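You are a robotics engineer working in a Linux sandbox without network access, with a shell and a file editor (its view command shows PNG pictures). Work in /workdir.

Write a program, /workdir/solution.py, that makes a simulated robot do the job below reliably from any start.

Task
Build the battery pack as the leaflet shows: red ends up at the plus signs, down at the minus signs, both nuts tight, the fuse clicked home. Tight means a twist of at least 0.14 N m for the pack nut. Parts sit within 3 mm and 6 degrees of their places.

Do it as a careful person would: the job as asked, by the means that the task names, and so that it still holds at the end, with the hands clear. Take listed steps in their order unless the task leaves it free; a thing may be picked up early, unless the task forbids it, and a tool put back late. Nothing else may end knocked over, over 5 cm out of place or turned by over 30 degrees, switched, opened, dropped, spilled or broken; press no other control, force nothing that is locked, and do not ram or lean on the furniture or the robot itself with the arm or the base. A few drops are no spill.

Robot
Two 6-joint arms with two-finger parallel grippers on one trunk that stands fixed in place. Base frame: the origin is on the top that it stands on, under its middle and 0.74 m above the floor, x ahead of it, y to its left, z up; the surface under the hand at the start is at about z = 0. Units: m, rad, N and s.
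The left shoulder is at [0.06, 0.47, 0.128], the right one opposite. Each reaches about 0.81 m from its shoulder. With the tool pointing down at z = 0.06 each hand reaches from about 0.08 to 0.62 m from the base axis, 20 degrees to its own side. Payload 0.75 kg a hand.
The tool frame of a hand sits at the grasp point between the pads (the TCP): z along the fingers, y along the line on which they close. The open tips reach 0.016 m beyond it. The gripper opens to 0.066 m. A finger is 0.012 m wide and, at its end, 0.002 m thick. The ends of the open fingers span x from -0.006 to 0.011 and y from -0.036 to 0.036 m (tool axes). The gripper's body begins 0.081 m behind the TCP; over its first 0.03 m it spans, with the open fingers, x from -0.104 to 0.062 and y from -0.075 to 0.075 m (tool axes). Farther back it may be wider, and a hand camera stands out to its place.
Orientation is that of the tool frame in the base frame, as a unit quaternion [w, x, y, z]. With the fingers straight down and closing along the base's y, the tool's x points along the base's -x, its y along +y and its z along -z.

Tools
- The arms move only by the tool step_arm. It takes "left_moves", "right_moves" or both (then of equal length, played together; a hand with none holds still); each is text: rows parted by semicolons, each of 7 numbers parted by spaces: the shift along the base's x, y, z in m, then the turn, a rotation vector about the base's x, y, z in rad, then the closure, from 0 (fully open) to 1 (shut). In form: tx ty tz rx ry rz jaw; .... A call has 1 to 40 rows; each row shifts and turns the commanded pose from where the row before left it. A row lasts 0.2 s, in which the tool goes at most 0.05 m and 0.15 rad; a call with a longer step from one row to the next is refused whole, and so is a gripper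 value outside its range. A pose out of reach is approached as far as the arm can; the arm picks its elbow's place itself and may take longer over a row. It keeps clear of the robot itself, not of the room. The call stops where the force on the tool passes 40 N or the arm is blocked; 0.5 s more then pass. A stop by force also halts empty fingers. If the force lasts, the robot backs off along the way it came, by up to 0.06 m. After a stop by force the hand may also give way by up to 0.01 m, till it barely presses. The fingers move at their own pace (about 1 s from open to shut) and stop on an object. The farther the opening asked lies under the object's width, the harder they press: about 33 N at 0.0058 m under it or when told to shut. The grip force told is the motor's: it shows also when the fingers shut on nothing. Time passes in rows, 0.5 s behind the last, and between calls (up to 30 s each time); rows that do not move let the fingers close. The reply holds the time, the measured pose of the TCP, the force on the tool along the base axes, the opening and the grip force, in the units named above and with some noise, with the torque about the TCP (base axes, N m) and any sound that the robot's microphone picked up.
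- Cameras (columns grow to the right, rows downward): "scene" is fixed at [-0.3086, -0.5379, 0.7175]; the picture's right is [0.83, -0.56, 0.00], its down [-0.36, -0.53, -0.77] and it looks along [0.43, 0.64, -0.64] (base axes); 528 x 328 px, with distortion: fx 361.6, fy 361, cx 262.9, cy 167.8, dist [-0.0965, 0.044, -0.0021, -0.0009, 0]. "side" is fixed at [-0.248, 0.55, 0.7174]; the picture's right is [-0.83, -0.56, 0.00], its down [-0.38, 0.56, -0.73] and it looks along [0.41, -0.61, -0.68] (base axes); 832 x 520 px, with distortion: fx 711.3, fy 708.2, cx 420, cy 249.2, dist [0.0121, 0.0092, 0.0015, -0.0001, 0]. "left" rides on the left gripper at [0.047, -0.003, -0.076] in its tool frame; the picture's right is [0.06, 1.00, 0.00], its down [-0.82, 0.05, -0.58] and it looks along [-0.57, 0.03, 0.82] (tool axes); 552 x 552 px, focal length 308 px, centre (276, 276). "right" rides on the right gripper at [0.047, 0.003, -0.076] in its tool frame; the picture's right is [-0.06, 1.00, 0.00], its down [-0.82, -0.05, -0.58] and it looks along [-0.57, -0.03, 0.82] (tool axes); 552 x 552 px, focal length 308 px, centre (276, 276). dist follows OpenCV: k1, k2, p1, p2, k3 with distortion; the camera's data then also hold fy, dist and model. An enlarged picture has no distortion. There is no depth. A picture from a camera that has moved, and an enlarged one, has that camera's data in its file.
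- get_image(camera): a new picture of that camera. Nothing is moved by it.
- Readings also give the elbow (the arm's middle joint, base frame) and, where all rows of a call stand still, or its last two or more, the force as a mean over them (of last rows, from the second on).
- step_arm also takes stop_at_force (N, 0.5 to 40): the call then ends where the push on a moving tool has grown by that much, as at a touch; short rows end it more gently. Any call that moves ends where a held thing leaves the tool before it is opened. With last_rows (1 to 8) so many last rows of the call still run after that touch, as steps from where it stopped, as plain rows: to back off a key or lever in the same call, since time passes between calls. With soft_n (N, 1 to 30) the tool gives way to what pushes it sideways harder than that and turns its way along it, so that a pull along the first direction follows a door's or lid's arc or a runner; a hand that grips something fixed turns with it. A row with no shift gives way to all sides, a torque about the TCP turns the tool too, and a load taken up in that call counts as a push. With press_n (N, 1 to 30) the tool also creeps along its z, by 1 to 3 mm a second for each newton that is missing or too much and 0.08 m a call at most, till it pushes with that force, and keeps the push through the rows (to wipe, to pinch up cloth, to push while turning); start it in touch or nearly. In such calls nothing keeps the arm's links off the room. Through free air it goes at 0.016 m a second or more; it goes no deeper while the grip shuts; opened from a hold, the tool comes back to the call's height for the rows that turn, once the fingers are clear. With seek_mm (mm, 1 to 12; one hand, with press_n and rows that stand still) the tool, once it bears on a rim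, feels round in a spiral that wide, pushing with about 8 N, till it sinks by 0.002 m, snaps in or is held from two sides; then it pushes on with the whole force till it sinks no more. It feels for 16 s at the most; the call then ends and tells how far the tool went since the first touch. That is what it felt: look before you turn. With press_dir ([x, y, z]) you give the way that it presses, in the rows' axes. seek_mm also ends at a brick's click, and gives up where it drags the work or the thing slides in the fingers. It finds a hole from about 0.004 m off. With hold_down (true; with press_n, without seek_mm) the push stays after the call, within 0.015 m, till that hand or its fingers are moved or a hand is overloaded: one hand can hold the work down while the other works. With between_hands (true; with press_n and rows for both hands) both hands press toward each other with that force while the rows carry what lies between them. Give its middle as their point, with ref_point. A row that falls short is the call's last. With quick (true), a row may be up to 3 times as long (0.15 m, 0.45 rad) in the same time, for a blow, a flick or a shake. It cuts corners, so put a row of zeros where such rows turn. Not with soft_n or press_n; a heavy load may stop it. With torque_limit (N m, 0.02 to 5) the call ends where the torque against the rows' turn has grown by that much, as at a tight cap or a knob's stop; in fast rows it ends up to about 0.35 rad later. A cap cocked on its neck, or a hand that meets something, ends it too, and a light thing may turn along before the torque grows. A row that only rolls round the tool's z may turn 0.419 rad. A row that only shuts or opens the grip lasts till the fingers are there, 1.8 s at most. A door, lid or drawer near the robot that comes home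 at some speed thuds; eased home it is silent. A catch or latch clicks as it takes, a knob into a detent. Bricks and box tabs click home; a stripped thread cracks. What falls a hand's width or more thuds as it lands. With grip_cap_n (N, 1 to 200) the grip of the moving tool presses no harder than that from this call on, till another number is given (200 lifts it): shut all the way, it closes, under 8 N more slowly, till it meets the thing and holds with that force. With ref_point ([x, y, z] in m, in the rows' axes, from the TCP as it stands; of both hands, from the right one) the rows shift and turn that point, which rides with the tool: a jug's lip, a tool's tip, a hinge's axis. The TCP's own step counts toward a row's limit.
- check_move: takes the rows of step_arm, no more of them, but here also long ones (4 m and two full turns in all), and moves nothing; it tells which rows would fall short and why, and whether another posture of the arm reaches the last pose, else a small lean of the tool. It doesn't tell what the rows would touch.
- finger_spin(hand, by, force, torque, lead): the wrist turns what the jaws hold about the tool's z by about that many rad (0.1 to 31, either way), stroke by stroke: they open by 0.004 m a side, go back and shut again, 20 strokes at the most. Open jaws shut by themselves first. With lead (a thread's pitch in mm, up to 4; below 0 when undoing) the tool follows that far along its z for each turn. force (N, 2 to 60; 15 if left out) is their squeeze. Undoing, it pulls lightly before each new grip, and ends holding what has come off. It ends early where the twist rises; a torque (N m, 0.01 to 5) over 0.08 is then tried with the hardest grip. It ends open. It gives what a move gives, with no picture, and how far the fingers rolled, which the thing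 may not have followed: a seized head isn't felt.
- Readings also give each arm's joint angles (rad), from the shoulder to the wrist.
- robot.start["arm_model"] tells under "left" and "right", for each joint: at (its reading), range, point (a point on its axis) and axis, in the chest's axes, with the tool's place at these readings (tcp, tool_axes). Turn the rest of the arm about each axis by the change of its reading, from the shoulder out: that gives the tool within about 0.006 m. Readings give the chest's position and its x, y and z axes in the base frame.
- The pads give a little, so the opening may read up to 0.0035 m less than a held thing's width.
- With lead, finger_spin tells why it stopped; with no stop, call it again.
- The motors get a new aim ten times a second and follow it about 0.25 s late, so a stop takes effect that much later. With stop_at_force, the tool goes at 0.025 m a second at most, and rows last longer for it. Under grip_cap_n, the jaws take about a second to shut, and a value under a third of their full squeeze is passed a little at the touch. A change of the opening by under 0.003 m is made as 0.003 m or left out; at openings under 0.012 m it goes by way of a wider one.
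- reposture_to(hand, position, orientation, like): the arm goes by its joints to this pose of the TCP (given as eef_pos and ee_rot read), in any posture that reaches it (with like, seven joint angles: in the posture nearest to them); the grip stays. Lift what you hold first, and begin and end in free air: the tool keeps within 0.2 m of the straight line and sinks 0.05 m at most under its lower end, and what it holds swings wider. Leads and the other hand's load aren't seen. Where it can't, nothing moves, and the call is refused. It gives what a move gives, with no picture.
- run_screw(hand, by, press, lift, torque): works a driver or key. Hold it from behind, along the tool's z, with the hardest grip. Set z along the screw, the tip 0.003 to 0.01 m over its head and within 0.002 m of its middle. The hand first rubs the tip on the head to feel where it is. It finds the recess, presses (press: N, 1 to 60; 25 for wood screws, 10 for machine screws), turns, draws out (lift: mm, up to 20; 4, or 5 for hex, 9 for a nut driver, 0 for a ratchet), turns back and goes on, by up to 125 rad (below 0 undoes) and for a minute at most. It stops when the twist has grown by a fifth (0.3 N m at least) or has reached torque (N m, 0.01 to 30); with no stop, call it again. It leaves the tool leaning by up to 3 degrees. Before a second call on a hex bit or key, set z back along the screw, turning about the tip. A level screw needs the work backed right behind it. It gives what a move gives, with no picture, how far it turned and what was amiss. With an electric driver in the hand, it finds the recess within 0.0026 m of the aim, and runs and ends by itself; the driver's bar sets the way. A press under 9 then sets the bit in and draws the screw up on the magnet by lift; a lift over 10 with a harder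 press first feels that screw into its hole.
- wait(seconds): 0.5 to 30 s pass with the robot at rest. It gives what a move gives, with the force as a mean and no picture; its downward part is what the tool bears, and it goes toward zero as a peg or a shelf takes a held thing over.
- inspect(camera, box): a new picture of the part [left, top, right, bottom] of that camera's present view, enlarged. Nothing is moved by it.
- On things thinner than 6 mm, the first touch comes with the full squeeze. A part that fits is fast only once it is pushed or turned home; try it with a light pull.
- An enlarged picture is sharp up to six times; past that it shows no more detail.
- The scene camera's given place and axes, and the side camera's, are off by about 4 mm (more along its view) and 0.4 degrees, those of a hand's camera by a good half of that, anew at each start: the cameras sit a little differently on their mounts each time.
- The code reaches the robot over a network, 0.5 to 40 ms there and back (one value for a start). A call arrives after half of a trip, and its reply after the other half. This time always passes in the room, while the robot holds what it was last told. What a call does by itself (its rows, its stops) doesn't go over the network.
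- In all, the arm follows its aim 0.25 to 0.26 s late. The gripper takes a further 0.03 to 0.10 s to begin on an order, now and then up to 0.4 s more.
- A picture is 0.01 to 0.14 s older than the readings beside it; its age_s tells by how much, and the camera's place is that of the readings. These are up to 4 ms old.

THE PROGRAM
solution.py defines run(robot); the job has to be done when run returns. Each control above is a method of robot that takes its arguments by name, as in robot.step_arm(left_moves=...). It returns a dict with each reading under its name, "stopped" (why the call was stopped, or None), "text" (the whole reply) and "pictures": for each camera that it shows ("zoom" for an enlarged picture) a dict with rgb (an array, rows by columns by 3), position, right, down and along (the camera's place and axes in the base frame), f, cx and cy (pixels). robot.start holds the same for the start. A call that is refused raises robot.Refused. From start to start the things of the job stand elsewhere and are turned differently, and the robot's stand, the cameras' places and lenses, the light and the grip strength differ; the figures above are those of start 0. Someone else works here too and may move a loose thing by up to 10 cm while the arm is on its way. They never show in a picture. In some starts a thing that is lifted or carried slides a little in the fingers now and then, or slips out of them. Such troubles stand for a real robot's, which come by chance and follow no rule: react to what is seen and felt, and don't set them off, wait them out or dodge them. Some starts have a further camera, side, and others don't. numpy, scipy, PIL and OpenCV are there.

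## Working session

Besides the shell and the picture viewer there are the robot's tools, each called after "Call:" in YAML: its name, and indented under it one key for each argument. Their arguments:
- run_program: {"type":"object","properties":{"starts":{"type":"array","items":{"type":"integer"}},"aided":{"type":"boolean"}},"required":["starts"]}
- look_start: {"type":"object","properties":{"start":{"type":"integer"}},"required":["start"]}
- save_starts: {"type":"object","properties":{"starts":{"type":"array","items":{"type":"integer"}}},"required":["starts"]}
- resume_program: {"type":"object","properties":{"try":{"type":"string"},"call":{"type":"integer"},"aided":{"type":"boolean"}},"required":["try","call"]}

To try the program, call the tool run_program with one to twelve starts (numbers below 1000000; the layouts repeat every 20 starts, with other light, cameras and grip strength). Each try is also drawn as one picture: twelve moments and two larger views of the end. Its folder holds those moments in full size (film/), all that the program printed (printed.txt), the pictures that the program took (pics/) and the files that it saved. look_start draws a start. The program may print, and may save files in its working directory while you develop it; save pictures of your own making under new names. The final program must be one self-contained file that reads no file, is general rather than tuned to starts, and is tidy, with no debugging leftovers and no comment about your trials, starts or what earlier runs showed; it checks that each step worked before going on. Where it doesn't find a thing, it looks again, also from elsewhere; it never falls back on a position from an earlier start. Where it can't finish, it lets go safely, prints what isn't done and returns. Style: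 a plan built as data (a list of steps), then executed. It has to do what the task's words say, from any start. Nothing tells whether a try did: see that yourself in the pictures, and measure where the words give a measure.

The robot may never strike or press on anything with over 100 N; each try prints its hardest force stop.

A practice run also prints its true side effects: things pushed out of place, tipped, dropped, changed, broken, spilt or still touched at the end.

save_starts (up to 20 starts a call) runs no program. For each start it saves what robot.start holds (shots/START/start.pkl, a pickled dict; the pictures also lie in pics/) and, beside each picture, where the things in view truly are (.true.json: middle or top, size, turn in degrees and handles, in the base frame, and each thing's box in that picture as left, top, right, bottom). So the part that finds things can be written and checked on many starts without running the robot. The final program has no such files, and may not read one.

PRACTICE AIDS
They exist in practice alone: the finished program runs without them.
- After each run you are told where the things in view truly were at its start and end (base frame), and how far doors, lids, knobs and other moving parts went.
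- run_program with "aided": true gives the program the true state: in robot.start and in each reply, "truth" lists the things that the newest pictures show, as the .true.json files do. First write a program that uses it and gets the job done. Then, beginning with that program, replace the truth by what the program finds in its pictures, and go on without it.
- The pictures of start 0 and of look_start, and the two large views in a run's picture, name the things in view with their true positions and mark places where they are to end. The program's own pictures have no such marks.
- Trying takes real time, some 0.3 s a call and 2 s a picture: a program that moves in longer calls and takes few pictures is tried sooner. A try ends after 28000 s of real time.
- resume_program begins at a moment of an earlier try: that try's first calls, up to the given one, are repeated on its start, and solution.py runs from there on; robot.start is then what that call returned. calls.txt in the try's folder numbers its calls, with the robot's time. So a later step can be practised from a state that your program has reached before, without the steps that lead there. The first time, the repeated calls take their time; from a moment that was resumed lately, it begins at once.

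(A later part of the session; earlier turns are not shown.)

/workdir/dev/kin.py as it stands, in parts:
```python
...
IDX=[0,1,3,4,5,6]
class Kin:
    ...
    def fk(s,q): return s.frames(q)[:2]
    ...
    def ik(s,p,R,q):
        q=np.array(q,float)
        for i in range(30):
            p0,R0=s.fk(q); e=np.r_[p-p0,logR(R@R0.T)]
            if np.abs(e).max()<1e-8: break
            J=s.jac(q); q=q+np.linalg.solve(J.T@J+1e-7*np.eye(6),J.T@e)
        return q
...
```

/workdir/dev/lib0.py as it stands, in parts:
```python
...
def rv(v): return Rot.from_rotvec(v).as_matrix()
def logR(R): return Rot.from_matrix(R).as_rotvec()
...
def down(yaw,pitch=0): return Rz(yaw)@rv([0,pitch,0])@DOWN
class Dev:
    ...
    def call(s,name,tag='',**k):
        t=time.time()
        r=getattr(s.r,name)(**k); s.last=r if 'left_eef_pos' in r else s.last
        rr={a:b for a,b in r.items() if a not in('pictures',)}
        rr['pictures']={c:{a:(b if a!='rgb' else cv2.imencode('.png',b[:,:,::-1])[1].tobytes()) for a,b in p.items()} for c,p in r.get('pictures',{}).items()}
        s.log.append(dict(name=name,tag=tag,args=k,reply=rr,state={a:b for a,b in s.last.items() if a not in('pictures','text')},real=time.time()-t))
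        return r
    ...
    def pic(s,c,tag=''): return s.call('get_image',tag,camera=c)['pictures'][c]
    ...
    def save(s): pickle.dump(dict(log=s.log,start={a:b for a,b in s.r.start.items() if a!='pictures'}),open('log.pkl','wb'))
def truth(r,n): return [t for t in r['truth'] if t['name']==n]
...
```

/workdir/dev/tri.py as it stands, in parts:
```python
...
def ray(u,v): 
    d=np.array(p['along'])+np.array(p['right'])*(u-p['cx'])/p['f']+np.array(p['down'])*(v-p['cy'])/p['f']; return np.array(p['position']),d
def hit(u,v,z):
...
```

View /workdir/dev/t.png

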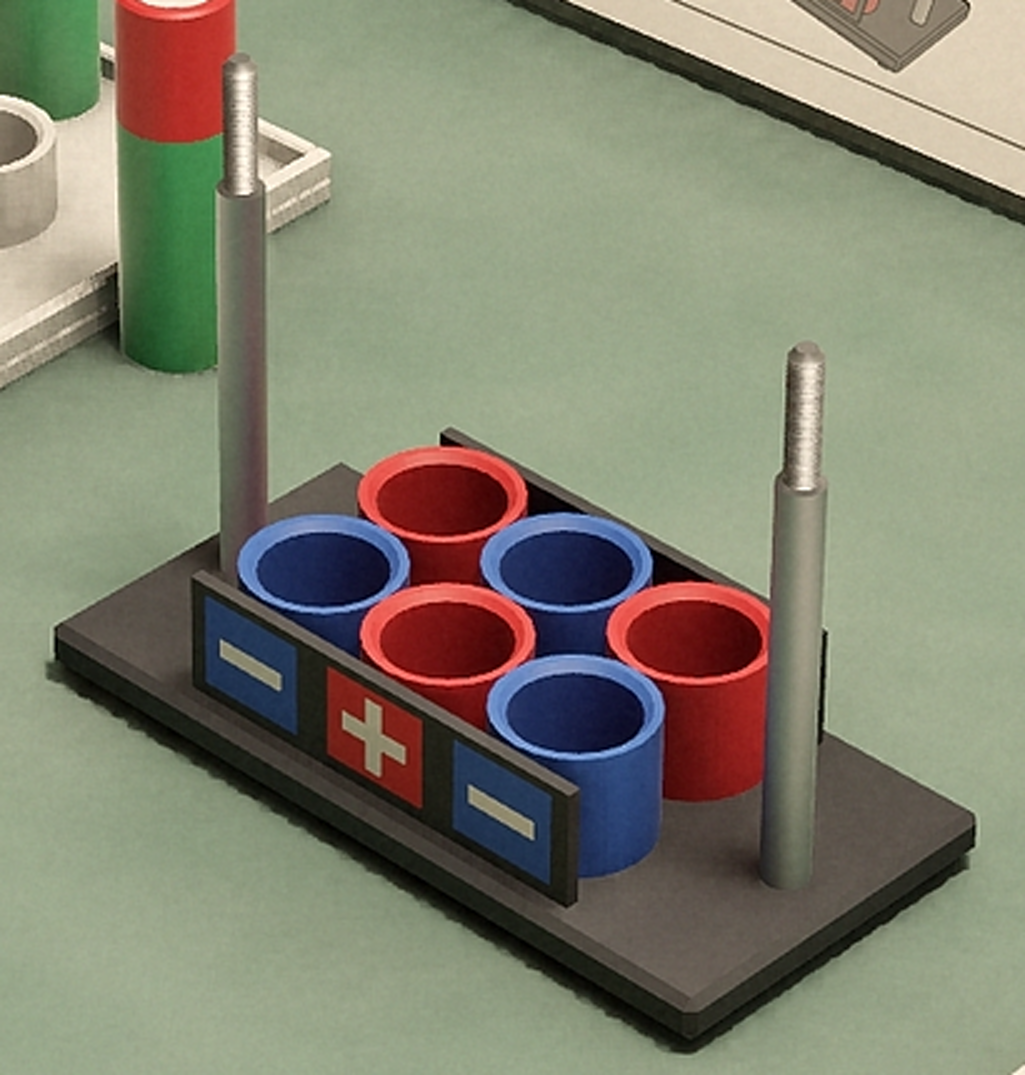

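```bash
mkdir -p /workdir/dev/src; cd /workdir/dev; cat > src/a_geom.py <<'E'
import itertools

import cv2
import numpy as np
from scipy.spatial.transform import Rotation

MM = 1e-3
DEG = np.pi / 180
EX, EY, EZ = np.eye(3)


# ---------------------------------------------------------------- geometry

def rot(vector):
    return cv2.Rodrigues(np.array(vector, float))[0]


def rotvec(matrix):
    return Rotation.from_matrix(matrix).as_rotvec()


def pose(position=(0, 0, 0), matrix=np.eye(3)):
    T = np.eye(4)
    T[:3, :3], T[:3, 3] = matrix, position
    return T


def flat(x, y, z=0.0, yaw=0.0):
    return pose((x, y, z), rot(yaw * EZ))


def inv(T):
    return pose(-T[:3, :3].T @ T[:3, 3], T[:3, :3].T)


def apply(T, points):
    return np.asarray(points, float) @ T[:3, :3].T + T[:3, 3]


def nudge(six):
    return pose(six[:3], rot(six[3:]))


def six_of(T):
    return np.r_[T[:3, 3], rotvec(T[:3, :3])]


def shifted(T, shift):
    return pose(T[:3, 3] + shift, T[:3, :3])


def unit(v):
    return np.asarray(v, float) / max(np.linalg.norm(v), 1e-12)


def norm(v):
    return float(np.linalg.norm(v))


def wrap(angle):
    return (angle + np.pi) % (2 * np.pi) - np.pi


def yaw_of(T):
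    return float(np.arctan2(T[1, 0], T[0, 0]))


def angle_between(a, b):
    return float(np.arccos(np.clip(unit(a) @ unit(b), -1, 1)))


def swing(a, b):
    """The least rotation that takes direction a to direction b."""
    axis = np.cross(a, b)
    if norm(axis) < 1e-9:
        axis = np.cross(a, EX if abs(unit(a)[0]) < 0.9 else EY)
    return rot(unit(axis) * angle_between(a, b))


def between(A, B, share):
    turn = rotvec(B[:3, :3] @ A[:3, :3].T)
    return pose(A[:3, 3] + share * (B[:3, 3] - A[:3, 3]), rot(share * turn) @ A[:3, :3])


def fingers_down(yaw):
    """Tool axes with the fingers down and the hand's camera looking along yaw."""
    return rot(yaw * EZ) @ np.diag([-1.0, 1.0, -1.0])


E
cat > src/b_shape.py <<'E'
# ---------------------------------------------------------------- shapes and their edges

# A paint is a mix of red, green and blue that is higher on a surface than around it.
RED = (1.0, -0.7, -0.5)
GREEN = (-0.7, 1.0, -0.6)
BLUE = (-0.6, -0.5, 1.0)
ORANGE = (1.0, -0.3, -0.8)
YELLOW = (0.5, 0.3, -0.9)
RED_RIM = (1.0, -0.3, -0.3)
BLUE_RIM = (-0.4, 0.0, 1.0)
DARK = (-0.2, -0.5, -0.2)
LIGHT = (0.2, 0.5, 0.2)
NOT_BLUE = (0.6, 0.4, -0.9)
ANY = (0.0, 0.0, 0.0)


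def straight_edge(a, b, inward, paint, gap):
    a, b = np.array(a, float), np.array(b, float)
    count = max(2, int(round(norm(b - a) / gap)))
    points = a + np.outer((np.arange(count) + 0.5) / count, b - a)
    return np.hstack([points, np.tile(np.r_[unit(b - a), inward, paint], (count, 1))])


def round_edge(x, y, z, radius, paint, gap):
    count = max(12, int(round(2 * np.pi * radius / gap)))
    turn = (np.arange(count) + 0.5) * 2 * np.pi / count
    out = np.c_[np.cos(turn), np.sin(turn), np.zeros(count)]
    return np.hstack([out * radius + (x, y, z), np.cross(EZ, out), -out, np.tile(paint, (count, 1))])


NO_EDGE = np.zeros((0, 12))


class Box:
    """A block along the part's axes; edges() gives rows of point, tangent, inward, paint."""

    def __init__(self, xs, ys, zs, paint=None, gap=3.0):
        self.span = np.array([xs, ys, zs], float) * MM
        self.paint, self.gap = paint, gap * MM

    def edges(self, eye):
        rows, span = [NO_EDGE], self.span
        if self.paint is None:
            return NO_EDGE
        for (i, j), (s, t) in itertools.product(((0, 1), (0, 2), (1, 2)), itertools.product((0, 1), repeat=2)):
            face_i = (eye[i] - span[i, s]) * (2 * s - 1) > 0
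            face_j = (eye[j] - span[j, t]) * (2 * t - 1) > 0
            if face_i != face_j:
                a, b, inward = span[:, 0].copy(), span[:, 1].copy(), np.zeros(3)
                a[i] = b[i] = span[i, s]
                a[j] = b[j] = span[j, t]
                inward[i], inward[j] = 1 - 2 * s, 1 - 2 * t
                rows.append(straight_edge(a, b, inward, self.paint, self.gap))
        return np.vstack(rows)

    def hides(self, points, eye):
        way = eye - points
        way[np.abs(way) < 1e-9] = 1e-9
        a, b = (self.span[:, 0] + 1e-4 - points) / way, (self.span[:, 1] - 1e-4 - points) / way
        return np.maximum(np.minimum(a, b).max(1), 0) < np.minimum(np.maximum(a, b).min(1), 1)


class Rod:
    """A cylinder along the part's z; ends names the ends whose outline shows."""

    def __init__(self, x, y, zs, radius, paint=None, ends=(0, 1), gap=2.0):
        self.at, self.zs, self.radius = np.array([x, y]) * MM, np.array(zs) * MM, radius * MM
        self.paint, self.ends, self.gap = paint, ends, gap * MM

    def edges(self, eye):
        if self.paint is None:
            return NO_EDGE
        rows, to_eye = [NO_EDGE], eye[:2] - self.at
        if norm(to_eye) > 1.3 * self.radius:
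            for side in (-1, 1):
                turn = np.arctan2(to_eye[1], to_eye[0]) + side * np.arccos(self.radius / norm(to_eye))
                out = np.array([np.cos(turn), np.sin(turn)])
                ends = [np.r_[self.at + self.radius * out, z] for z in self.zs]
                rows.append(straight_edge(*ends, np.r_[-out, 0], self.paint, self.gap))
        for end in self.ends:
            ring = round_edge(*self.at, self.zs[end], self.radius, self.paint, self.gap)
            wall_shows = np.sum((ring[:, :3] - eye) * ring[:, 6:9], axis=1) > 0
            face_shows = (eye[2] - self.zs[end]) * (2 * end - 1) > 0
            ring[:, 8] = 1 - 2 * end
            rows.append(ring[wall_shows != face_shows])
        return np.vstack(rows)

    def hides(self, points, eye):
        way, off = eye - points, points[:, :2] - self.at
        way[np.abs(way) < 1e-9] = 1e-9
        a, b = np.sum(way[:, :2] ** 2, axis=1), np.sum(way[:, :2] * off, axis=1)
        root = b * b - a * (np.sum(off ** 2, axis=1) - (self.radius - 1e-4) ** 2)
        half = np.sqrt(np.maximum(root, 0))
        z0, z1 = (self.zs[0] + 1e-4 - points[:, 2]) / way[:, 2], (self.zs[1] - 1e-4 - points[:, 2]) / way[:, 2]
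        enter = np.maximum.reduce([(-b - half) / a, np.minimum(z0, z1), np.zeros(len(a))])
        leave = np.minimum.reduce([(-b + half) / a, np.maximum(z0, z1), np.ones(len(a))])
        return (root > 0) & (enter < leave)


class Mark:
    """Edges that show wherever nothing hides them."""

    def __init__(self, rows):
        self.rows = rows

    def edges(self, eye):
        return self.rows

    def hides(self, points, eye):
        return np.zeros(len(points), bool)


def disc(x, y, z, radius, paint, gap=2.0):
    return Mark(round_edge(x * MM, y * MM, z * MM, radius * MM, paint, gap * MM))


def band(z, radius, paint):
    """A border round a cylinder, with the paint above it."""
    rows = round_edge(0, 0, z * MM, radius * MM, paint, 1.5 * MM)
    rows[:, 6:9] = EZ
    return Mark(rows)


def patch(xs, ys, z, paint, gap=2.0):
    corners = np.array([(xs[0], ys[0], z), (xs[1], ys[0], z), (xs[1], ys[1], z), (xs[0], ys[1], z)]) * MM
    return Mark(np.vstack([straight_edge(a, b, np.cross(EZ, unit(b - a)), paint, gap * MM)
                           for a, b in zip(corners, np.roll(corners, -1, axis=0))]))


def minus(paint):
    return tuple(-c for c in paint)


def hidden_by(shape, points, eye):
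    hidden = np.zeros(len(points), bool)
    for piece in shape:
        hidden |= piece.hides(points, eye)
    return hidden


E
cat > src/c_fit.py <<'E'
# ---------------------------------------------------------------- fitting shapes to pictures

class View:
    """A picture with its camera's pose; cover lists (shape, pose) of things that may be in the way."""

    def __init__(self, picture, camera, cover=()):
        self.rgb = picture["rgb"].astype(np.float32)
        self.f, self.centre = picture["f"], np.array([picture["cx"], picture["cy"]]) - 0.5
        self.camera, self.cover = camera, list(cover)
        self.size = np.array(self.rgb.shape[1::-1])
        self.blurs = {}

    def blurred(self, width):
        if width not in self.blurs:
            self.blurs[width] = cv2.GaussianBlur(self.rgb, (0, 0), width)
        return self.blurs[width]

    def project(self, points):
        local = apply(inv(self.camera), points)
        return self.centre + self.f * local[..., :2] / np.maximum(local[..., 2:], 1e-3)

    def ray(self, pixels):
        pixels = (np.asarray(pixels, float) - self.centre) / self.f
        return np.concatenate([pixels, np.ones(pixels.shape[:-1] + (1,))], axis=-1) @ self.camera[:3, :3].T

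    def on_level(self, pixels, z):
        ray = self.ray(pixels)
        return self.camera[:3, 3] + ray * (z - self.camera[2, 3]) / np.minimum(ray[..., 2:], -1e-3)

    def shows(self, points):
        """Which of the points are in the picture and not behind its cover."""
        pixels = self.project(points)
        shown = np.all((pixels > 3) & (pixels < self.size - 4), axis=1)
        for shape, T in self.cover:
            back = inv(T)
            shown &= ~hidden_by(shape, apply(back, points), apply(back, self.camera[:3, 3]))
        return shown

    def sample(self, pixels, blur=0.6):
        pixels = np.asarray(pixels, np.float32)
        return cv2.remap(self.blurred(blur), pixels[..., 0], pixels[..., 1], cv2.INTER_LINEAR,
                         borderMode=cv2.BORDER_REPLICATE)

    def outline(self, shape, T):
        """The shape's visible edge points: in its own frame, in the picture, outward normals, paints."""
        eye = apply(inv(T), self.camera[:3, 3])
        rows = np.vstack([piece.edges(eye) for piece in shape])
        rows = rows[~hidden_by(shape, rows[:, :3], eye)]
        rows = rows[self.shows(apply(T, rows[:, :3]))]
        pixels, ahead, inside = (self.project(apply(T, rows[:, :3] + 1e-4 * step))
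                                 for step in (0, rows[:, 3:6], rows[:, 6:9]))
        normals = (ahead - pixels)[:, ::-1] * (1, -1)
        normals /= np.maximum(np.linalg.norm(normals, axis=1, keepdims=True), 1e-9)
        normals *= np.where(np.sum(normals * (inside - pixels), axis=1) > 0, -1, 1)[:, None]
        return rows[:, :3], pixels, normals, rows[:, 9:]


def contrast(step, paints):
    """How well colour steps (inside less outside; points by tries by rgb) agree with the paints."""
    plain = 0.4 * np.linalg.norm(step, axis=2)
    return np.where(np.any(paints, axis=1)[:, None], np.einsum("ntc,nc->nt", step, paints), plain)


def find_edges(view, shape, T, reach):
    """For each visible edge point, how far out along its normal the edge is seen (pixels), or nan."""
    points, pixels, normals, paints = view.outline(shape, T)
    if not len(points):
        return points, pixels, normals, np.zeros(0)
    offsets = np.arange(-reach - 1, reach + 1.01, 0.5)
    profile = view.sample(pixels[:, None] + offsets[None, :, None] * normals[:, None])
    score, offsets = contrast(profile[:, :-4] - profile[:, 4:], paints), offsets[2:-2]
    peaks = (score[:, 1:-1] >= score[:, :-2]) & (score[:, 1:-1] > score[:, 2:]) & (score[:, 1:-1] > 11)
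    liking = peaks * np.sqrt(np.abs(score[:, 1:-1])) * np.exp(-0.5 * (offsets[1:-1] / reach) ** 2)
    best, rows = liking.argmax(1) + 1, np.arange(len(points))
    before, top, after = (score[rows, best + k] for k in (-1, 0, 1))
    found = offsets[best] + 0.25 * (before - after) / np.minimum(before - 2 * top + after, -1e-6)
    return points, pixels, normals, np.where(peaks.any(1), found, np.nan)


def snap(view, shape, T, reach, turns=(0.0,)):
    """Slide the shape across the picture (reach in m), at each turn about z, to where its edges match best."""
    depth = apply(inv(view.camera), T[:3, 3])[2]
    span = reach * view.f / max(depth, 0.03)
    stride = max(1.5, span / 14)
    slides = np.array([(u, v) for u in np.arange(-14, 15) * stride for v in np.arange(-14, 15) * stride
                       if np.hypot(u, v) <= span])
    blur = round(0.6 * stride, 1)
    best = (-np.inf, T)
    for turn in turns:
        turned = T @ flat(0, 0, 0, turn)
        _, pixels, normals, paints = view.outline(shape, turned)
        if len(pixels) < 12:
            continue
        some = slice(None, None, max(1, len(pixels) // 150))
        pixels, out = pixels[some, None] + slides[None], stride * normals[some, None]
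        step = view.sample(pixels - out, blur) - view.sample(pixels + out, blur)
        score = np.clip(contrast(step, paints[some]), -10, 35).mean(0)
        score *= 1 - 0.15 * np.sum(slides ** 2, axis=1) / max(span, 1) ** 2
        if score.max() > best[0]:
            best = (score.max(), shifted(turned, view.camera[:3, :2] @ slides[score.argmax()] * depth / view.f))
    return best[1]


class Fit:
    """A fitted pose, the share and number of edge points that agree, and what they tell (information)."""

    def __init__(self, T, share=0.0, count=0, information=np.zeros((6, 6)), evidence=None):
        self.pose, self.share, self.count, self.information = T, share, count, information
        self.evidence = T if evidence is None else evidence


def fit(views, shape, T, spread, prior=None, reaches=(6, 4, 3, 2, 2)):
    """Fit the shape's pose to the views; spread is how far it may be from prior, along and about its axes."""
    prior = T if prior is None else prior
    stiffness = np.diag(1 / np.square(spread))
    for reach in reaches:
        slopes, gaps, total = [], [], 0
        for view in views:
            points, pixels, normals, found = find_edges(view, shape, T, reach)
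            seen, total = np.isfinite(found), total + len(found)
            points, pixels, normals = points[seen], pixels[seen], normals[seen]
            slopes.append(np.stack([np.sum((view.project(apply(T @ nudge(1e-6 * step), points)) - pixels) * normals,
                                           axis=1) * 1e6 for step in np.eye(6)], axis=1))
            gaps.append(found[seen])
        slopes, gaps = np.vstack(slopes), np.concatenate(gaps)
        if len(gaps) < 8:
            return Fit(T)
        away, step = six_of(inv(prior) @ T), np.zeros(6)
        for scale in np.geomspace(reach, max(0.6, reach / 4), 5):
            weights = 1 / (1 + ((gaps - slopes @ step) / scale) ** 2) ** 2
            information = slopes.T @ (weights[:, None] * slopes)
            step = np.linalg.solve(information + stiffness, slopes.T @ (weights * gaps) - stiffness @ away)
        T = T @ nudge(step)
    agree = int(np.sum(np.abs(gaps - slopes @ step) < 1.0))
    return Fit(T, agree / total, agree, information)


E
cat > dv.py <<'E'
# dev helpers
import glob,pickle,sys,os
_here=os.path.dirname(os.path.abspath(__file__))
for _f in sorted(glob.glob(_here+'/src/*.py')): exec(compile(open(_f).read(),_f,'exec'))
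np.set_printoptions(precision=2,suppress=True,linewidth=200)
def campose(p):
    R=np.c_[p['right'],p['down'],p['along']]; u,_,v=np.linalg.svd(R); return pose(p['position'],u@v)
def decode(p):
    p=dict(p)
    if isinstance(p['rgb'],bytes): p['rgb']=cv2.imdecode(np.frombuffer(p['rgb'],np.uint8),1)[:,:,::-1]
    return p
def draw(view,items,k=2,crop=True,found=True,pad=25):
    im=cv2.resize(np.clip(view.rgb,0,255).astype(np.uint8)[:,:,::-1],None,fx=k,fy=k,interpolation=cv2.INTER_CUBIC).copy(); allp=[]
    for shape,T in items:
        P,px,n,f=find_edges(view,shape,T,2); allp.append(px)
        for p,ff in zip(px,f):
            c=(0,255,255) if abs(ff)<1 else (255,0,255)
            cv2.circle(im,tuple(((p+.5)*k*16-8).astype(int)),16,c,-1,cv2.LINE_AA,4)
    if crop and len(np.vstack(allp)):
        a=np.vstack(allp); c=(a.min(0)+a.max(0))/2; h=(a.max(0)-a.min(0)).max()/2+pad
        lo=np.maximum((c-h)*k,0).astype(int); hi=((c+h)*k).astype(int); im=im[lo[1]:hi[1],lo[0]:hi[0]]
    return im
def sheet(ims,name='t.png',cols=3,w=520,labels=None):
    out=[]
    for i,im in enumerate(ims):
        s=w/max(im.shape[:2]); im=cv2.resize(im,None,fx=s,fy=s,interpolation=cv2.INTER_AREA if s<1 else cv2.INTER_CUBIC)
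        o=np.zeros((w,w,3),np.uint8); o[:im.shape[0],:im.shape[1]]=im[:w,:w]
        if labels: cv2.putText(o,str(labels[i]),(3,14),0,.5,(0,0,0),3); cv2.putText(o,str(labels[i]),(3,14),0,.5,(0,255,255),1)
        out.append(o)
    while len(out)%cols: out.append(np.zeros((w,w,3),np.uint8))
    cv2.imwrite(_here+'/'+name,np.vstack([np.hstack(out[i:i+cols]) for i in range(0,len(out),cols)]))
E
cat > t1.py <<'E'
from dv import *
def holder(d):
    s=[Box((-62,62),(-30,30),(d['b0'],d['b1']),DARK,4)]
    for i in(-1,0,1):
        for j in(-1,1):
            plus=(i==0)==(j>0); p=RED_RIM if plus else BLUE_RIM; x,y=i*d['px'],j*d['py']
            s+=[Rod(x,y,(6,d['zi']),d['ro']),disc(x,y,d['zr'],d['ro'],p,3),disc(x,y,d['zi'],d['ri'],minus(p),3)]
    for i in(-1,1):
        s+=[Rod(i*d['xp'],0,(20,d['zs']),d['rp'],ANY,(),3),Rod(i*d['xp'],0,(d['zs']+2,92),d['rt'],ANY,(),1.5),Box((-36,36),sorted((i*24,i*26)),(6,25))]
    return s
d=dict(b0=1.5,b1=6,px=24,py=12,zr=26,zi=24.5,ro=11.5,ri=9.4,xp=52,zs=75,rp=3.5,rt=2.5)
if __name__=='__main__':
  L=pickle.load(open('../runs/005_start16/log.pkl','rb'))['log']
  ims=[];res=[]
  for l in L:
    if l['name']!='get_image': continue
    h=l['args']['camera']; p=decode(l['reply']['pictures'][h]); v=View(p,campose(p))
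    T0=flat(0.238,-0.002,0,115*DEG); S=holder(d)
    T=snap(v,S,T0,0.03,np.radians([-6,-3,0,3,6])); F=fit([v],S,T,[.03]*3+[.1]*3,reaches=(6,6,4,4,3,2,2))
    C=T0@inv(F.pose)@v.camera
    print(h,round(F.share,2),F.count,(C[:3,3]-v.camera[:3,3])*1e3,np.degrees(rotvec(C[:3,:3]@v.camera[:3,:3].T)))
    ims.append(draw(v,[(S,F.pose)],3)); res.append((h,p,F.pose,l['state']))
  pickle.dump(res,open('r1.pkl','wb'))
  sheet(ims[::4])
E
python3 t1.py
```

```text
left 0.68 303 [-6.08 -5.17 -2.56] [-0.85 -1.45  0.35]
left 0.68 304 [-7.04 -4.14 -3.21] [-1.08 -1.7   0.17]
left 0.67 300 [-5.25 -4.93 -1.14] [-0.97 -1.52  0.25]
left 0.64 253 [-7.04 -3.31 -2.92] [-1.13 -1.58  0.35]
left 0.68 300 [-6.29 -3.89 -2.98] [-0.52 -1.62  0.41]
left 0.7 311 [-5.95 -5.13 -1.72] [-0.83 -1.36  0.31]
left 0.59 265 [-5.38 -5.24 -0.37] [-0.99 -1.65  0.29]
left 0.65 291 [-5.79 -4.77 -1.74] [-0.48 -1.52  0.73]
left 0.7 312 [-7.98 -4.95 -3.33] [-1.23 -1.45 -0.31]
left 0.67 302 [-4.09 -4.04 -2.71] [-1.19 -1.02  0.25]
left 0.78 347 [-7.61 -4.91 -3.51] [-0.91 -1.58  0.45]
right 0.59 263 [-1.96  0.04 -0.2 ] [ 0.38 -0.25  1.58]
right 0.57 256 [-2.9   0.3  -1.12] [ 0.37 -0.47  1.52]
right 0.61 274 [-0.68  0.61 -0.69] [ 0.38 -0.49  1.56]
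right 0.61 251 [-4.42  0.37 -0.02] [ 0.59 -0.37  1.62]
right 0.6 267 [-5.74  1.78 -0.32] [ 0.76 -0.56  1.63]
right 0.56 251 [-2.26 -0.26 -0.04] [ 0.5  -0.25  1.61]
right 0.56 247 [-0.58  2.55 -0.05] [ 0.31 -0.76  1.68]
right 0.56 249 [-1.56 -0.72 -0.61] [ 0.96 -0.36  1.44]
right 0.6 267 [-3.28  0.42 -0.49] [-0.16 -0.27  1.63]
right 0.49 218 [ 1.07 -0.71  1.61] [0.63 0.67 1.62]
right 0.6 265 [-2.9  -0.19 -0.46] [ 0.57 -0.44  1.62]
```

View /workdir/dev/t.png

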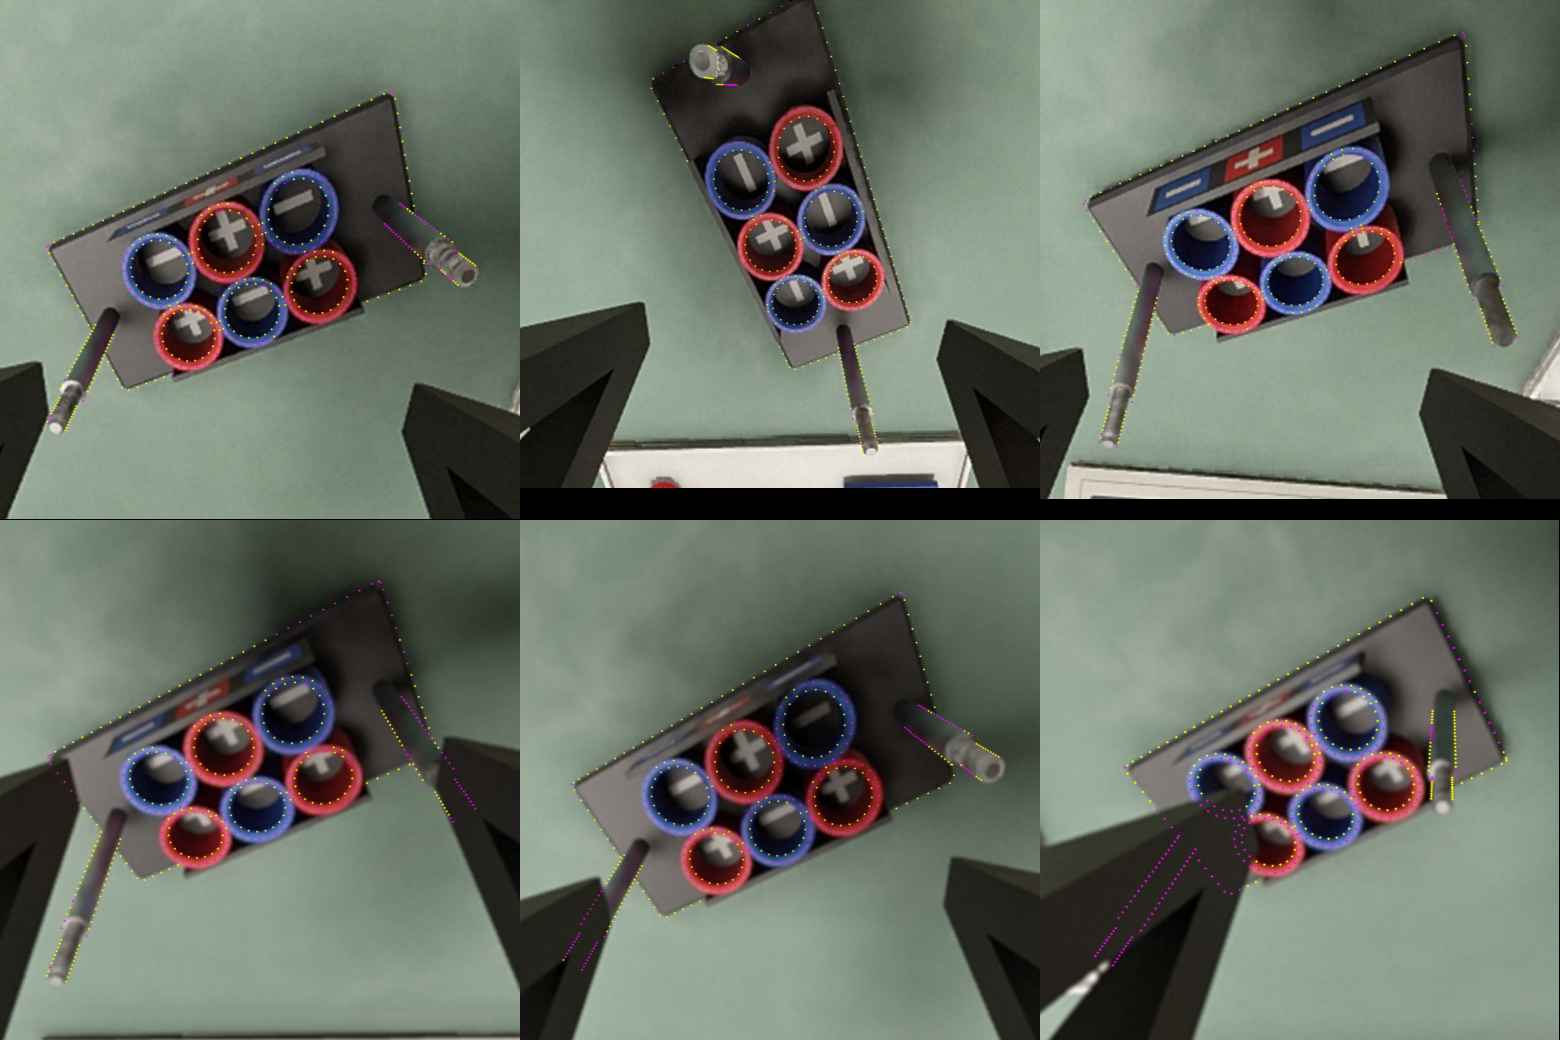

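```bash
cd /workdir/dev; cat >> dv.py <<'E'
def refine_dims(make,d,free,obs,iters=6,reach=2.5,pspread=None):
    """obs: list of [views, T]; joint fit of dims and poses"""
    for it in range(iters):
        S=make(d); Sk=[make({**d,k:d[k]+1e-3}) for k in free]; H=np.eye(len(free))*0.3; g=np.zeros(len(free)); tot=[]
        for o in obs:
            views,T=o; o[1]=T=fit(views,S,T,pspread or [.01]*3+[.05]*3,reaches=(3,2,2)).pose
            A=[];B=[];r=[]
            for v in views:
                P,px,n,f=find_edges(v,S,T,reach); ok=np.isfinite(f); P,px,n,f=P[ok],px[ok],n[ok],f[ok]
                if not len(P): continue
                eye=apply(inv(T),v.camera[:3,3]); cols=[]
                for s in Sk:
                    Q=np.vstack([p.edges(eye) for p in s])[:,:3]; dd=np.linalg.norm(P[:,None]-Q[None],axis=2); Q=np.where(dd.min(1)[:,None]<5e-6,Q[dd.argmin(1)],P)
                    cols.append(np.sum((v.project(apply(T,Q))-px)*n,1)*1e3)
                A.append(np.stack(cols,1)); r.append(f)
                B.append(np.stack([np.sum((v.project(apply(T@nudge(1e-6*s),P))-px)*n,1)*1e6 for s in np.eye(6)],1))
            if not A: continue
            A,B,r=np.vstack(A),np.vstack(B),np.concatenate(r); w=1/(1+(r/1.0)**2); tot.append(r)
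            K=np.linalg.inv(B.T@(w[:,None]*B)+np.diag(1/np.square(pspread or [.01]*3+[.05]*3))); AB=A.T@(w[:,None]*B)
            H+=A.T@(w[:,None]*A)-AB@K@AB.T; g+=A.T@(w*r)-AB@K@(B.T@(w*r))
        s=np.linalg.solve(H,g)
        for k,x in zip(free,s): d[k]+=x
        tot=np.concatenate(tot)
    print('med|r|',np.median(np.abs(tot)).round(3),len(tot),{k:round(float(d[k]),2) for k in free})
    return d
E
cat > t2.py <<'E'
from t1 import *
res=pickle.load(open('r1.pkl','rb'))
for hh in('left','right'):
  obs=[[[View(p,campose(p))],T] for h,p,T,st in res if h==hh]
  d2=refine_dims(holder,dict(d),['b0','b1','py','zi','ro','ri','xp','rp','rt'],obs,10)
  for (v,),T in obs:
    C=flat(0.238,-0.002,0,115*DEG)@inv(T)@v.camera
    print((C[:3,3]-v.camera[:3,3])*1e3,np.degrees(rotvec(C[:3,:3]@v.camera[:3,:3].T)), fit([v],holder(d2),T,[.01]*6).share)
import json
p=json.load(open('../runs/003_start9/pics/002_zoom.json')); p['rgb']=cv2.imread('../runs/003_start9/pics/002_zoom.png')[:,:,::-1]
v=View(p,campose(p)); T=flat(.276,.05,0,88*DEG); T=snap(v,holder(d2),T,.02); T=fit([v],holder(d2),T,[.01]*3+[.01,.01,.1],reaches=(8,8,6,4,3,2)).pose
o=[[[v],T]]
d3=refine_dims(holder,dict(d2),['b0','b1','zi','ro','ri','xp','rp','rt'],o,10,4,[.01]*3+[.004,.004,.1])
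cv2.imwrite('t.png',draw(v,[(holder(d3),o[0][1])],2))
E
python3 t2.py
```

```text
med|r| 0.137 4482 {'b0': 0.46, 'b1': 4.81, 'py': 12.01, 'zi': 24.52, 'ro': 12.15, 'ri': 9.29, 'xp': 52.04, 'rp': 3.37, 'rt': 2.47}
[-6.09 -5.18 -3.1 ] [-0.84 -1.45  0.34] 0.8968609865470852
[-6.27 -4.73 -2.65] [-0.91 -1.37  0.24] 0.8856502242152466
[-5.25 -5.07 -1.75] [-0.92 -1.52  0.23] 0.9261744966442953
[-6.89 -4.22 -2.58] [-0.81 -1.49  0.4 ] 0.9414758269720102
[-6.11 -3.87 -3.6 ] [-0.54 -1.57  0.37] 0.9160997732426304
[-5.95 -5.21 -2.27] [-0.81 -1.35  0.31] 0.8946188340807175
[-5.19 -5.49 -0.78] [-0.9  -1.59  0.29] 0.8497757847533632
[-5.45 -5.07 -2.12] [-0.39 -1.42  0.73] 0.8504464285714286
[-7.71 -5.03 -2.65] [-1.26 -1.24 -0.27] 0.9217002237136466
[-5.73 -4.74 -2.63] [-0.98 -1.35  0.23] 0.8013392857142857
[-7.07 -4.93 -3.11] [-0.95 -1.39  0.48] 0.9123595505617977
med|r| 0.178 4409 {'b0': 0.41, 'b1': 4.9, 'py': 12.0, 'zi': 24.51, 'ro': 12.29, 'ri': 9.17, 'xp': 52.1, 'rp': 3.28, 'rt': 2.47}
[-2.4  -0.31 -1.18] [ 0.45 -0.36  1.58] 0.8783185840707964
[-2.95  0.31 -1.35] [ 0.39 -0.43  1.5 ] 0.8520971302428256
[-0.59  0.32 -1.58] [ 0.46 -0.48  1.58] 0.9054945054945055
[-4.89 -0.12 -0.83] [ 0.71 -0.49  1.68] 0.9069212410501193
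[-5.45  1.45 -0.25] [ 0.94 -0.43  1.62] 0.8561946902654868
[-2.58 -0.57 -0.98] [ 0.58 -0.35  1.62] 0.834070796460177
[-0.08  2.18 -0.81] [ 0.41 -0.61  1.66] 0.8565022421524664
[-1.94 -0.64 -1.51] [ 0.92 -0.46  1.44] 0.8410596026490066
[-3.89  0.01 -1.11] [-0.02 -0.4   1.62] 0.8766519823788547
[-2.41  0.3  -1.09] [ 0.37 -0.25  1.45] 0.75
[-3.09 -0.13 -1.07] [ 0.55 -0.46  1.55] 0.8625277161862528
med|r| 0.206 397 {'b0': 0.41, 'b1': 4.64, 'zi': 24.92, 'ro': 12.03, 'ri': 9.29, 'xp': 52.2, 'rp': 3.48, 'rt': 1.97}
```

View /workdir/dev/t.png

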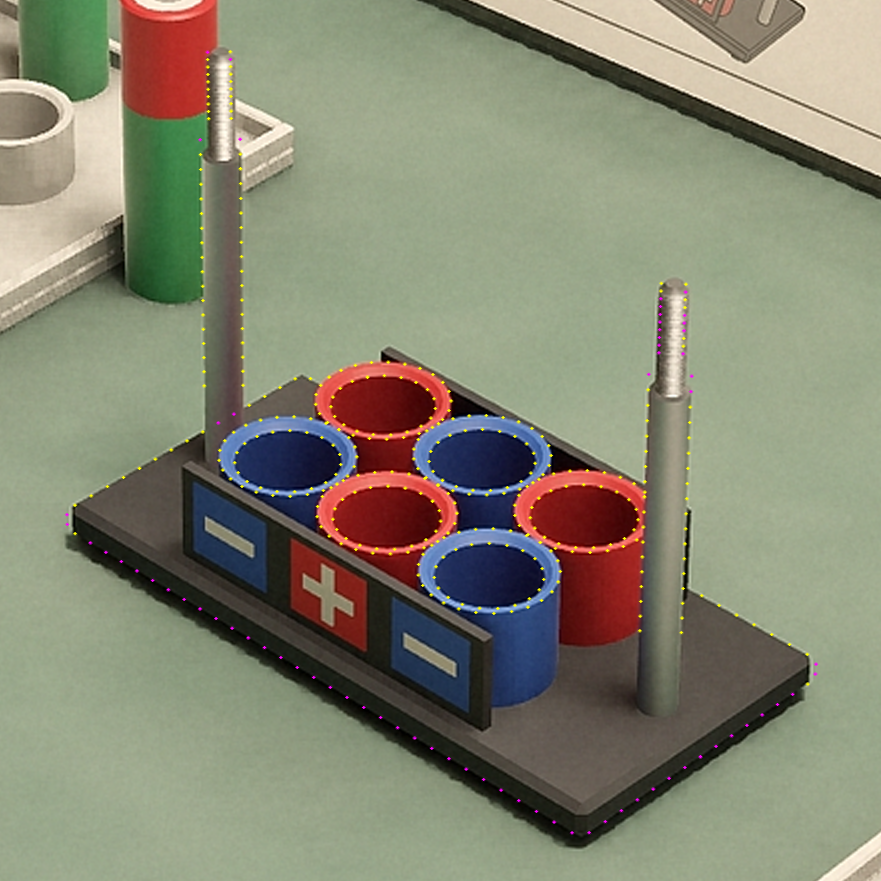

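```bash
cd /workdir; python3 - <<'E'
s=open('dev/kin.py').read()
k=s[s.index('IDX='):s.index("if __name__")]
open('dev/lib1.py','w').write(open('dev/lib0.py').read()+k+'''
class JD(Dev):
    """joint-space commands with own book-keeping of the commanded pose"""
    def init(s):
        s.k={h:Kin(h) for h in('left','right')}; s.qc={h:s.q(h) for h in s.k}
    def q(s,h): return s.k[h].ik(*s.pose(h),np.array(s.last[h+'_joint angles'])[IDX])
    def rows(s,h,qs):
        out=[]
        for q in qs:
            p0,R0=s.k[h].fk(s.qc[h]); p,R=s.k[h].fk(q); s.qc[h]=np.array(q)
            out.append(' '.join(f'{x:.7f}' for x in [*(p-p0),*logR(R@R0.T),s.jaw[h]]))
        return ';'.join(out)
    def jmove(s,d,tag='',**k):
        r=s.call('step_arm',tag,**{h+'_moves':s.rows(h,qs) for h,qs in d.items()},**k)
        s.log[-1]['qc']={h:q.copy() for h,q in s.qc.items()}; s.log[-1]['q']={h:s.q(h) for h in s.k}
        if r['stopped']: print('STOP',r['stopped'])
        return r
    def path(s,h,p,R,n=None,step=0.03):
        p0,R0=s.k[h].fk(s.qc[h]); dr=logR(R@R0.T); q=s.qc[h]; out=[]
        n=n or int(max(1,np.ceil(np.linalg.norm(p-p0)/step),np.ceil(np.linalg.norm(dr)/0.13)))
        for i in range(1,n+1):
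            q=s.k[h].ik(p0+(p-p0)*i/n,rv(dr*i/n)@R0,q); out.append(q)
        return out
''')
E
cat > dev/e2.py <<'E'
def run(robot):
    d=JD(robot); d.init(); t0=time.time()
    H=np.array(truth(robot.start,'cell holder')[0]['centre']); H[2]=0
    d.jmove({'right':d.path('right',np.array([0.25,-0.2,0.16]),down(0.5))},'go')
    d.jmove({'left':d.path('left',H+[0,0.0,0.15],down(-0.5))},'go')
    for sg,n in ((1,14),(-1,22),(1,18)):
        for i in range(n):
            d.jmove({h:[d.qc[h]+sg*np.radians(0.15)*np.array([.5,1,-1,1,1,1])] for h in d.k},'stair')
            if i%2: d.pic('left','stair')
    rng=np.random.default_rng(1)
    q0=dict(d.qc)
    for i in range(24):
        d.jmove({h:[q0[h]+np.radians(rng.uniform(-1.6,1.6,6))*[.6,1,1,1,1,1]] for h in d.k},'rand')
        if i%2: d.pic('left','rand')
        if i%6==5:
            d.jmove({h:[d.qc[h]] for h in d.k},'hold'); d.jmove({h:[d.qc[h]]*10 for h in d.k},'hold10')
    print('real',time.time()-t0,len(d.log))
    d.jmove({'right':d.path('right',np.array([0.2,-0.3,0.25]),down(0))},'go')
    for h,sg in (('left',1),('right',-1)):
        for (off,yaw,pit) in [((0,.12,.16),-1.57,0),((0,.16,.25),-1.57,0),((-.05,.1,.3),-.8,0),((0,0.1,.16),-1.57,-.4),((0,.16,.14),-1.57,-.8),((0,.2,.16),-1.57,-1.2),((0,.1,.2),-1.57,-.6),((0,.1,.15),-.5,0),((0,.1,.15),0.5,0),((-.05,.08,.15),0.5,0),((-.1,.1,.15),-1,0),((0.05,.12,.17),-2,0),((0,.0,.15),-1.57,0),((0,.0,.15),0,0)]:
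            qs=d.path(h,H+np.array(off)*[1,sg,1],down(yaw*sg,pit)); d.jmove({h:qs+qs[-1:]},'go'); d.pic(h,'wide')
        d.jmove({h:d.path(h,np.array([0.2,0.3*sg,0.25]),down(0))},'go')
    print('real',time.time()-t0,len(d.log))
    d.save()
E
cat dev/lib1.py dev/e2.py > solution.py
```

```text
(no output)
```

Call:
run_program:
  starts: [16,57]
  aided: true

```text
start 16: the program ran to its end; ended at 145 s after 186 calls; force stops 0; side effects: none; picture: runs/006_start16/film.png
truly, at the start (base frame, m): cell holder middle [0.238, -0.002, 0.047], turned 115.0 degrees; pack cell middle [0.149, 0.137, 0.033], turned 110.0 degrees; pack cell middle [0.264, 0.133, 0.037], turned -138.0 degrees; pack cell middle [0.224, 0.229, 0.037], turned -63.0 degrees; pack cell middle [0.275, 0.255, 0.037], turned -90.0 degrees; pack cell middle [0.261, 0.222, 0.037], turned -18.0 degrees; pack cell middle [0.365, 0.262, 0.009], turned -92.0 degrees; contact plate middle [0.3, -0.205, 0.009], turned -87.0 degrees; protection board middle [0.267, -0.243, 0.019], turned 109.0 degrees; blade fuse middle [0.171, -0.263, 0.014], turned -87.0 degrees; pack nut middle [0.165, -0.158, 0.011], turned -87.0 degrees; pack nut middle [0.201, -0.21, 0.011], turned -81.0 degrees; battery pack leaflet middle [0.495, 0.094, 0.133], turned -91.0 degrees; cell tray middle [0.24, 0.205, 0.009], turned -90.0 degrees; lid tray middle [0.24, -0.209, 0.008], turned -87.0 degrees
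truly, at the end (base frame, m): cell holder middle [0.238, -0.002, 0.047], turned 115.0 degrees; pack cell middle [0.149, 0.137, 0.033], turned 110.0 degrees; pack cell middle [0.264, 0.133, 0.037], turned -138.0 degrees; pack cell middle [0.224, 0.229, 0.037], turned -63.0 degrees; pack cell middle [0.275, 0.255, 0.037], turned -90.0 degrees; pack cell middle [0.261, 0.222, 0.037], turned -18.0 degrees; pack cell middle [0.365, 0.262, 0.009], turned -92.0 degrees; contact plate middle [0.3, -0.205, 0.009], turned -87.0 degrees; protection board middle [0.267, -0.243, 0.019], turned 109.0 degrees; blade fuse middle [0.171, -0.263, 0.014], turned -87.0 degrees; pack nut middle [0.165, -0.158, 0.011], turned -87.0 degrees; pack nut middle [0.201, -0.21, 0.011], turned -81.0 degrees; cell tray middle [0.24, 0.205, 0.009], turned -90.0 degrees; lid tray middle [0.24, -0.209, 0.008], turned -87.0 degrees; battery pack leaflet middle [0.495, 0.094, 0.133], turned -91.0 degrees
real 170.83398151397705 127
real 306.44121742248535 186

start 57: the program ran to its end; ended at 151 s after 186 calls; force stops 0; side effects: none; picture: runs/006_start57/film.png
truly, at the start (base frame, m): cell holder middle [0.213, 0.014, 0.047], turned -18.0 degrees; pack cell middle [0.204, 0.228, 0.037], turned -179.0 degrees; pack cell middle [0.149, 0.292, 0.033], turned 0.0 degrees; pack cell middle [0.18, 0.14, 0.037], turned -162.0 degrees; pack cell middle [0.15, 0.187, 0.033], turned -116.0 degrees; pack cell middle [0.275, 0.205, 0.037], turned -90.0 degrees; pack cell middle [0.327, 0.112, 0.033], turned -164.0 degrees; contact plate middle [0.3, -0.19, 0.009], turned -90.0 degrees; protection board middle [0.258, -0.29, 0.012], turned 23.0 degrees; blade fuse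 middle [0.168, -0.24, 0.014], turned -90.0 degrees; pack nut middle [0.168, -0.135, 0.011], turned -90.0 degrees; pack nut middle [0.121, -0.189, 0.007], turned 50.0 degrees; battery pack leaflet middle [0.485, 0.097, 0.133], turned -87.0 degrees; lid tray middle [0.24, -0.19, 0.008], turned -90.0 degrees; cell tray middle [0.24, 0.205, 0.009], turned -90.0 degrees
truly, at the end (base frame, m): cell holder middle [0.213, 0.014, 0.047], turned -18.0 degrees; pack cell middle [0.204, 0.228, 0.037], turned -179.0 degrees; pack cell middle [0.149, 0.292, 0.033], turned 0.0 degrees; pack cell middle [0.18, 0.14, 0.037], turned -162.0 degrees; pack cell middle [0.15, 0.187, 0.033], turned -116.0 degrees; pack cell middle [0.275, 0.205, 0.037], turned -90.0 degrees; pack cell middle [0.327, 0.112, 0.033], turned -164.0 degrees; contact plate middle [0.3, -0.19, 0.009], turned -90.0 degrees; protection board middle [0.258, -0.29, 0.012], turned 23.0 degrees; blade fuse middle [0.168, -0.24, 0.014], turned -90.0 degrees; pack nut middle [0.168, -0.135, 0.011], turned -90.0 degrees; pack nut middle [0.121, -0.189, 0.007], turned 50.0 degrees; cell tray middle [0.24, 0.205, 0.009], turned -90.0 degrees; lid tray middle [0.24, -0.19, 0.008], turned -90.0 degrees; battery pack leaflet middle [0.485, 0.097, 0.133], turned -87.0 degrees
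real 173.3240556716919 127
real 315.9761071205139 186
```

```bash
cd /workdir/dev; python3 -c "import matplotlib; print(matplotlib.__version__)"; cat > t3.py <<'E'
from t1 import *
import matplotlib; matplotlib.use('Agg'); import matplotlib.pyplot as plt
fig,ax=plt.subplots(4,6,figsize=(20,11))
for r,(run,h) in enumerate([('006_start16','left'),('006_start16','right'),('006_start57','left'),('006_start57','right')]):
    L=[l for l in pickle.load(open(f'../runs/{run}/log.pkl','rb'))['log'] if 'qc' in l and l['tag'] in('stair','rand','hold','hold10')]
    qc=np.degrees([l['qc'][h] for l in L]); q=np.degrees([l['q'][h] for l in L])
    for j in range(6):
        ax[r,j].plot(qc[:,j]-qc[0,j],'.-',ms=3,lw=.5); ax[r,j].plot(q[:,j]-qc[0,j],'.-',ms=4,lw=.7); ax[r,j].grid(); ax[r,j].set_title(f'{run} {h} j{j} {q[0,j]:.0f}',fontsize=8)
plt.tight_layout(); plt.savefig('t.png',dpi=95)
E
python3 t3.py
```

```text
Traceback (most recent call last):
  File "<string>", line 1, in <module>
    import matplotlib; print(matplotlib.__version__)
    ^^^^^^^^^^^^^^^^^
ModuleNotFoundError: No module named 'matplotlib'
Traceback (most recent call last):
  File "/workdir/dev/t3.py", line 2, in <module>
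    import matplotlib; matplotlib.use('Agg'); import matplotlib.pyplot as plt
    ^^^^^^^^^^^^^^^^^
ModuleNotFoundError: No module named 'matplotlib'
```

View /workdir/dev/t.png

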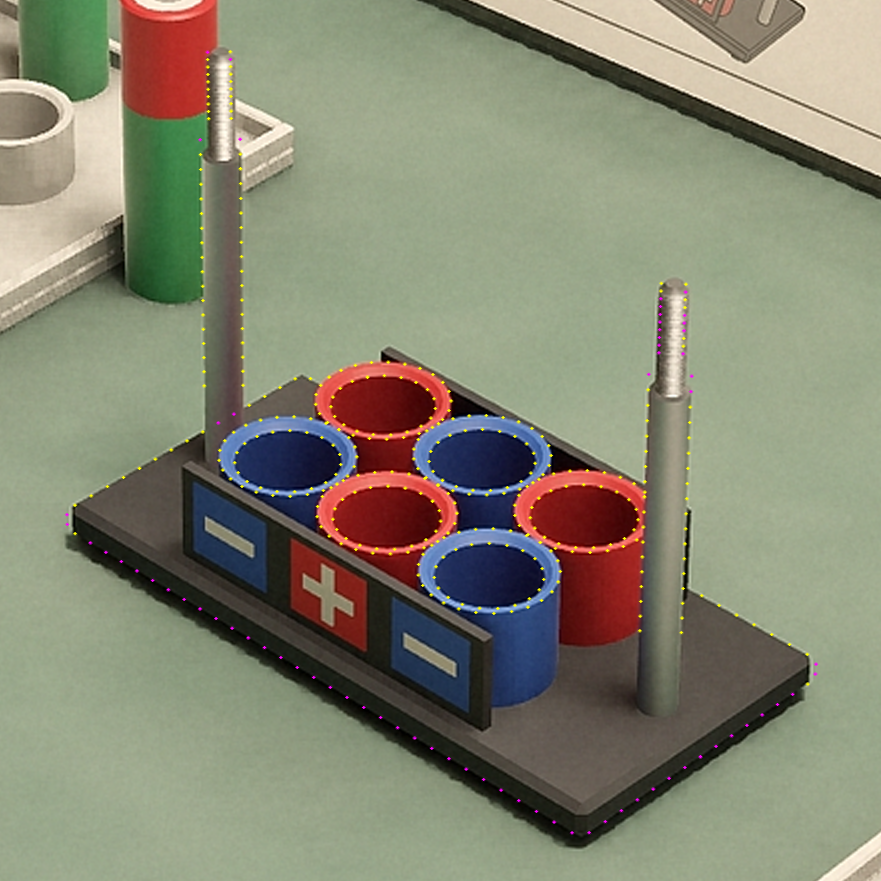

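```bash
cd /workdir/dev; cat >> dv.py <<'E'
def plot(series,title='',w=420,h=260,xs=None):
    im=np.full((h,w,3),255,np.uint8); lo=min(np.nanmin(s) for s in series); hi=max(np.nanmax(s) for s in series)+1e-9
    st=10**np.floor(np.log10((hi-lo)/2)); st*= 2 if (hi-lo)/st>10 else 1
    Y=lambda y:int(h-8-(y-lo)/(hi-lo)*(h-26))
    for g in np.arange(np.ceil(lo/st)*st,hi,st): cv2.line(im,(0,Y(g)),(w,Y(g)),(220,220,220)); cv2.putText(im,f'{g:.3g}',(0,Y(g)),0,.33,(0,0,0))
    for s,c in zip(series,[(200,80,0),(0,0,220),(0,150,0),(150,0,150),(0,150,200),(0,0,0)]):
        x=np.linspace(28,w-4,len(s)) if xs is None else 28+(np.array(xs)-min(xs))/(max(xs)-min(xs))*(w-32)
        pts=[(int(a),Y(b)) for a,b in zip(x,s) if np.isfinite(b)]
        if xs is None: cv2.polylines(im,[np.array(pts)],False,c,1,cv2.LINE_AA)
        for p in pts: cv2.circle(im,p,2,c,-1)
    cv2.putText(im,title,(40,12),0,.42,(0,0,0)); return im
E
cat > t3.py <<'E'
from t1 import *
cols=[]
for r,(run,h) in enumerate([('006_start16','left'),('006_start16','right'),('006_start57','left')]):
    L=[l for l in pickle.load(open(f'../runs/{run}/log.pkl','rb'))['log'] if 'qc' in l and l['tag'] in('stair','rand','hold','hold10')]
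    qc=np.degrees([l['qc'][h] for l in L]); q=np.degrees([l['q'][h] for l in L])
    cols.append(np.vstack([plot([qc[:,j]-qc[0,j],q[:,j]-qc[0,j]],f'{run} {h} j{j} {q[0,j]:.0f}',560,230) for j in range(6)]))
cv2.imwrite('t.png',np.hstack(cols))
E
python3 t3.py
```

```text
(no output)
```

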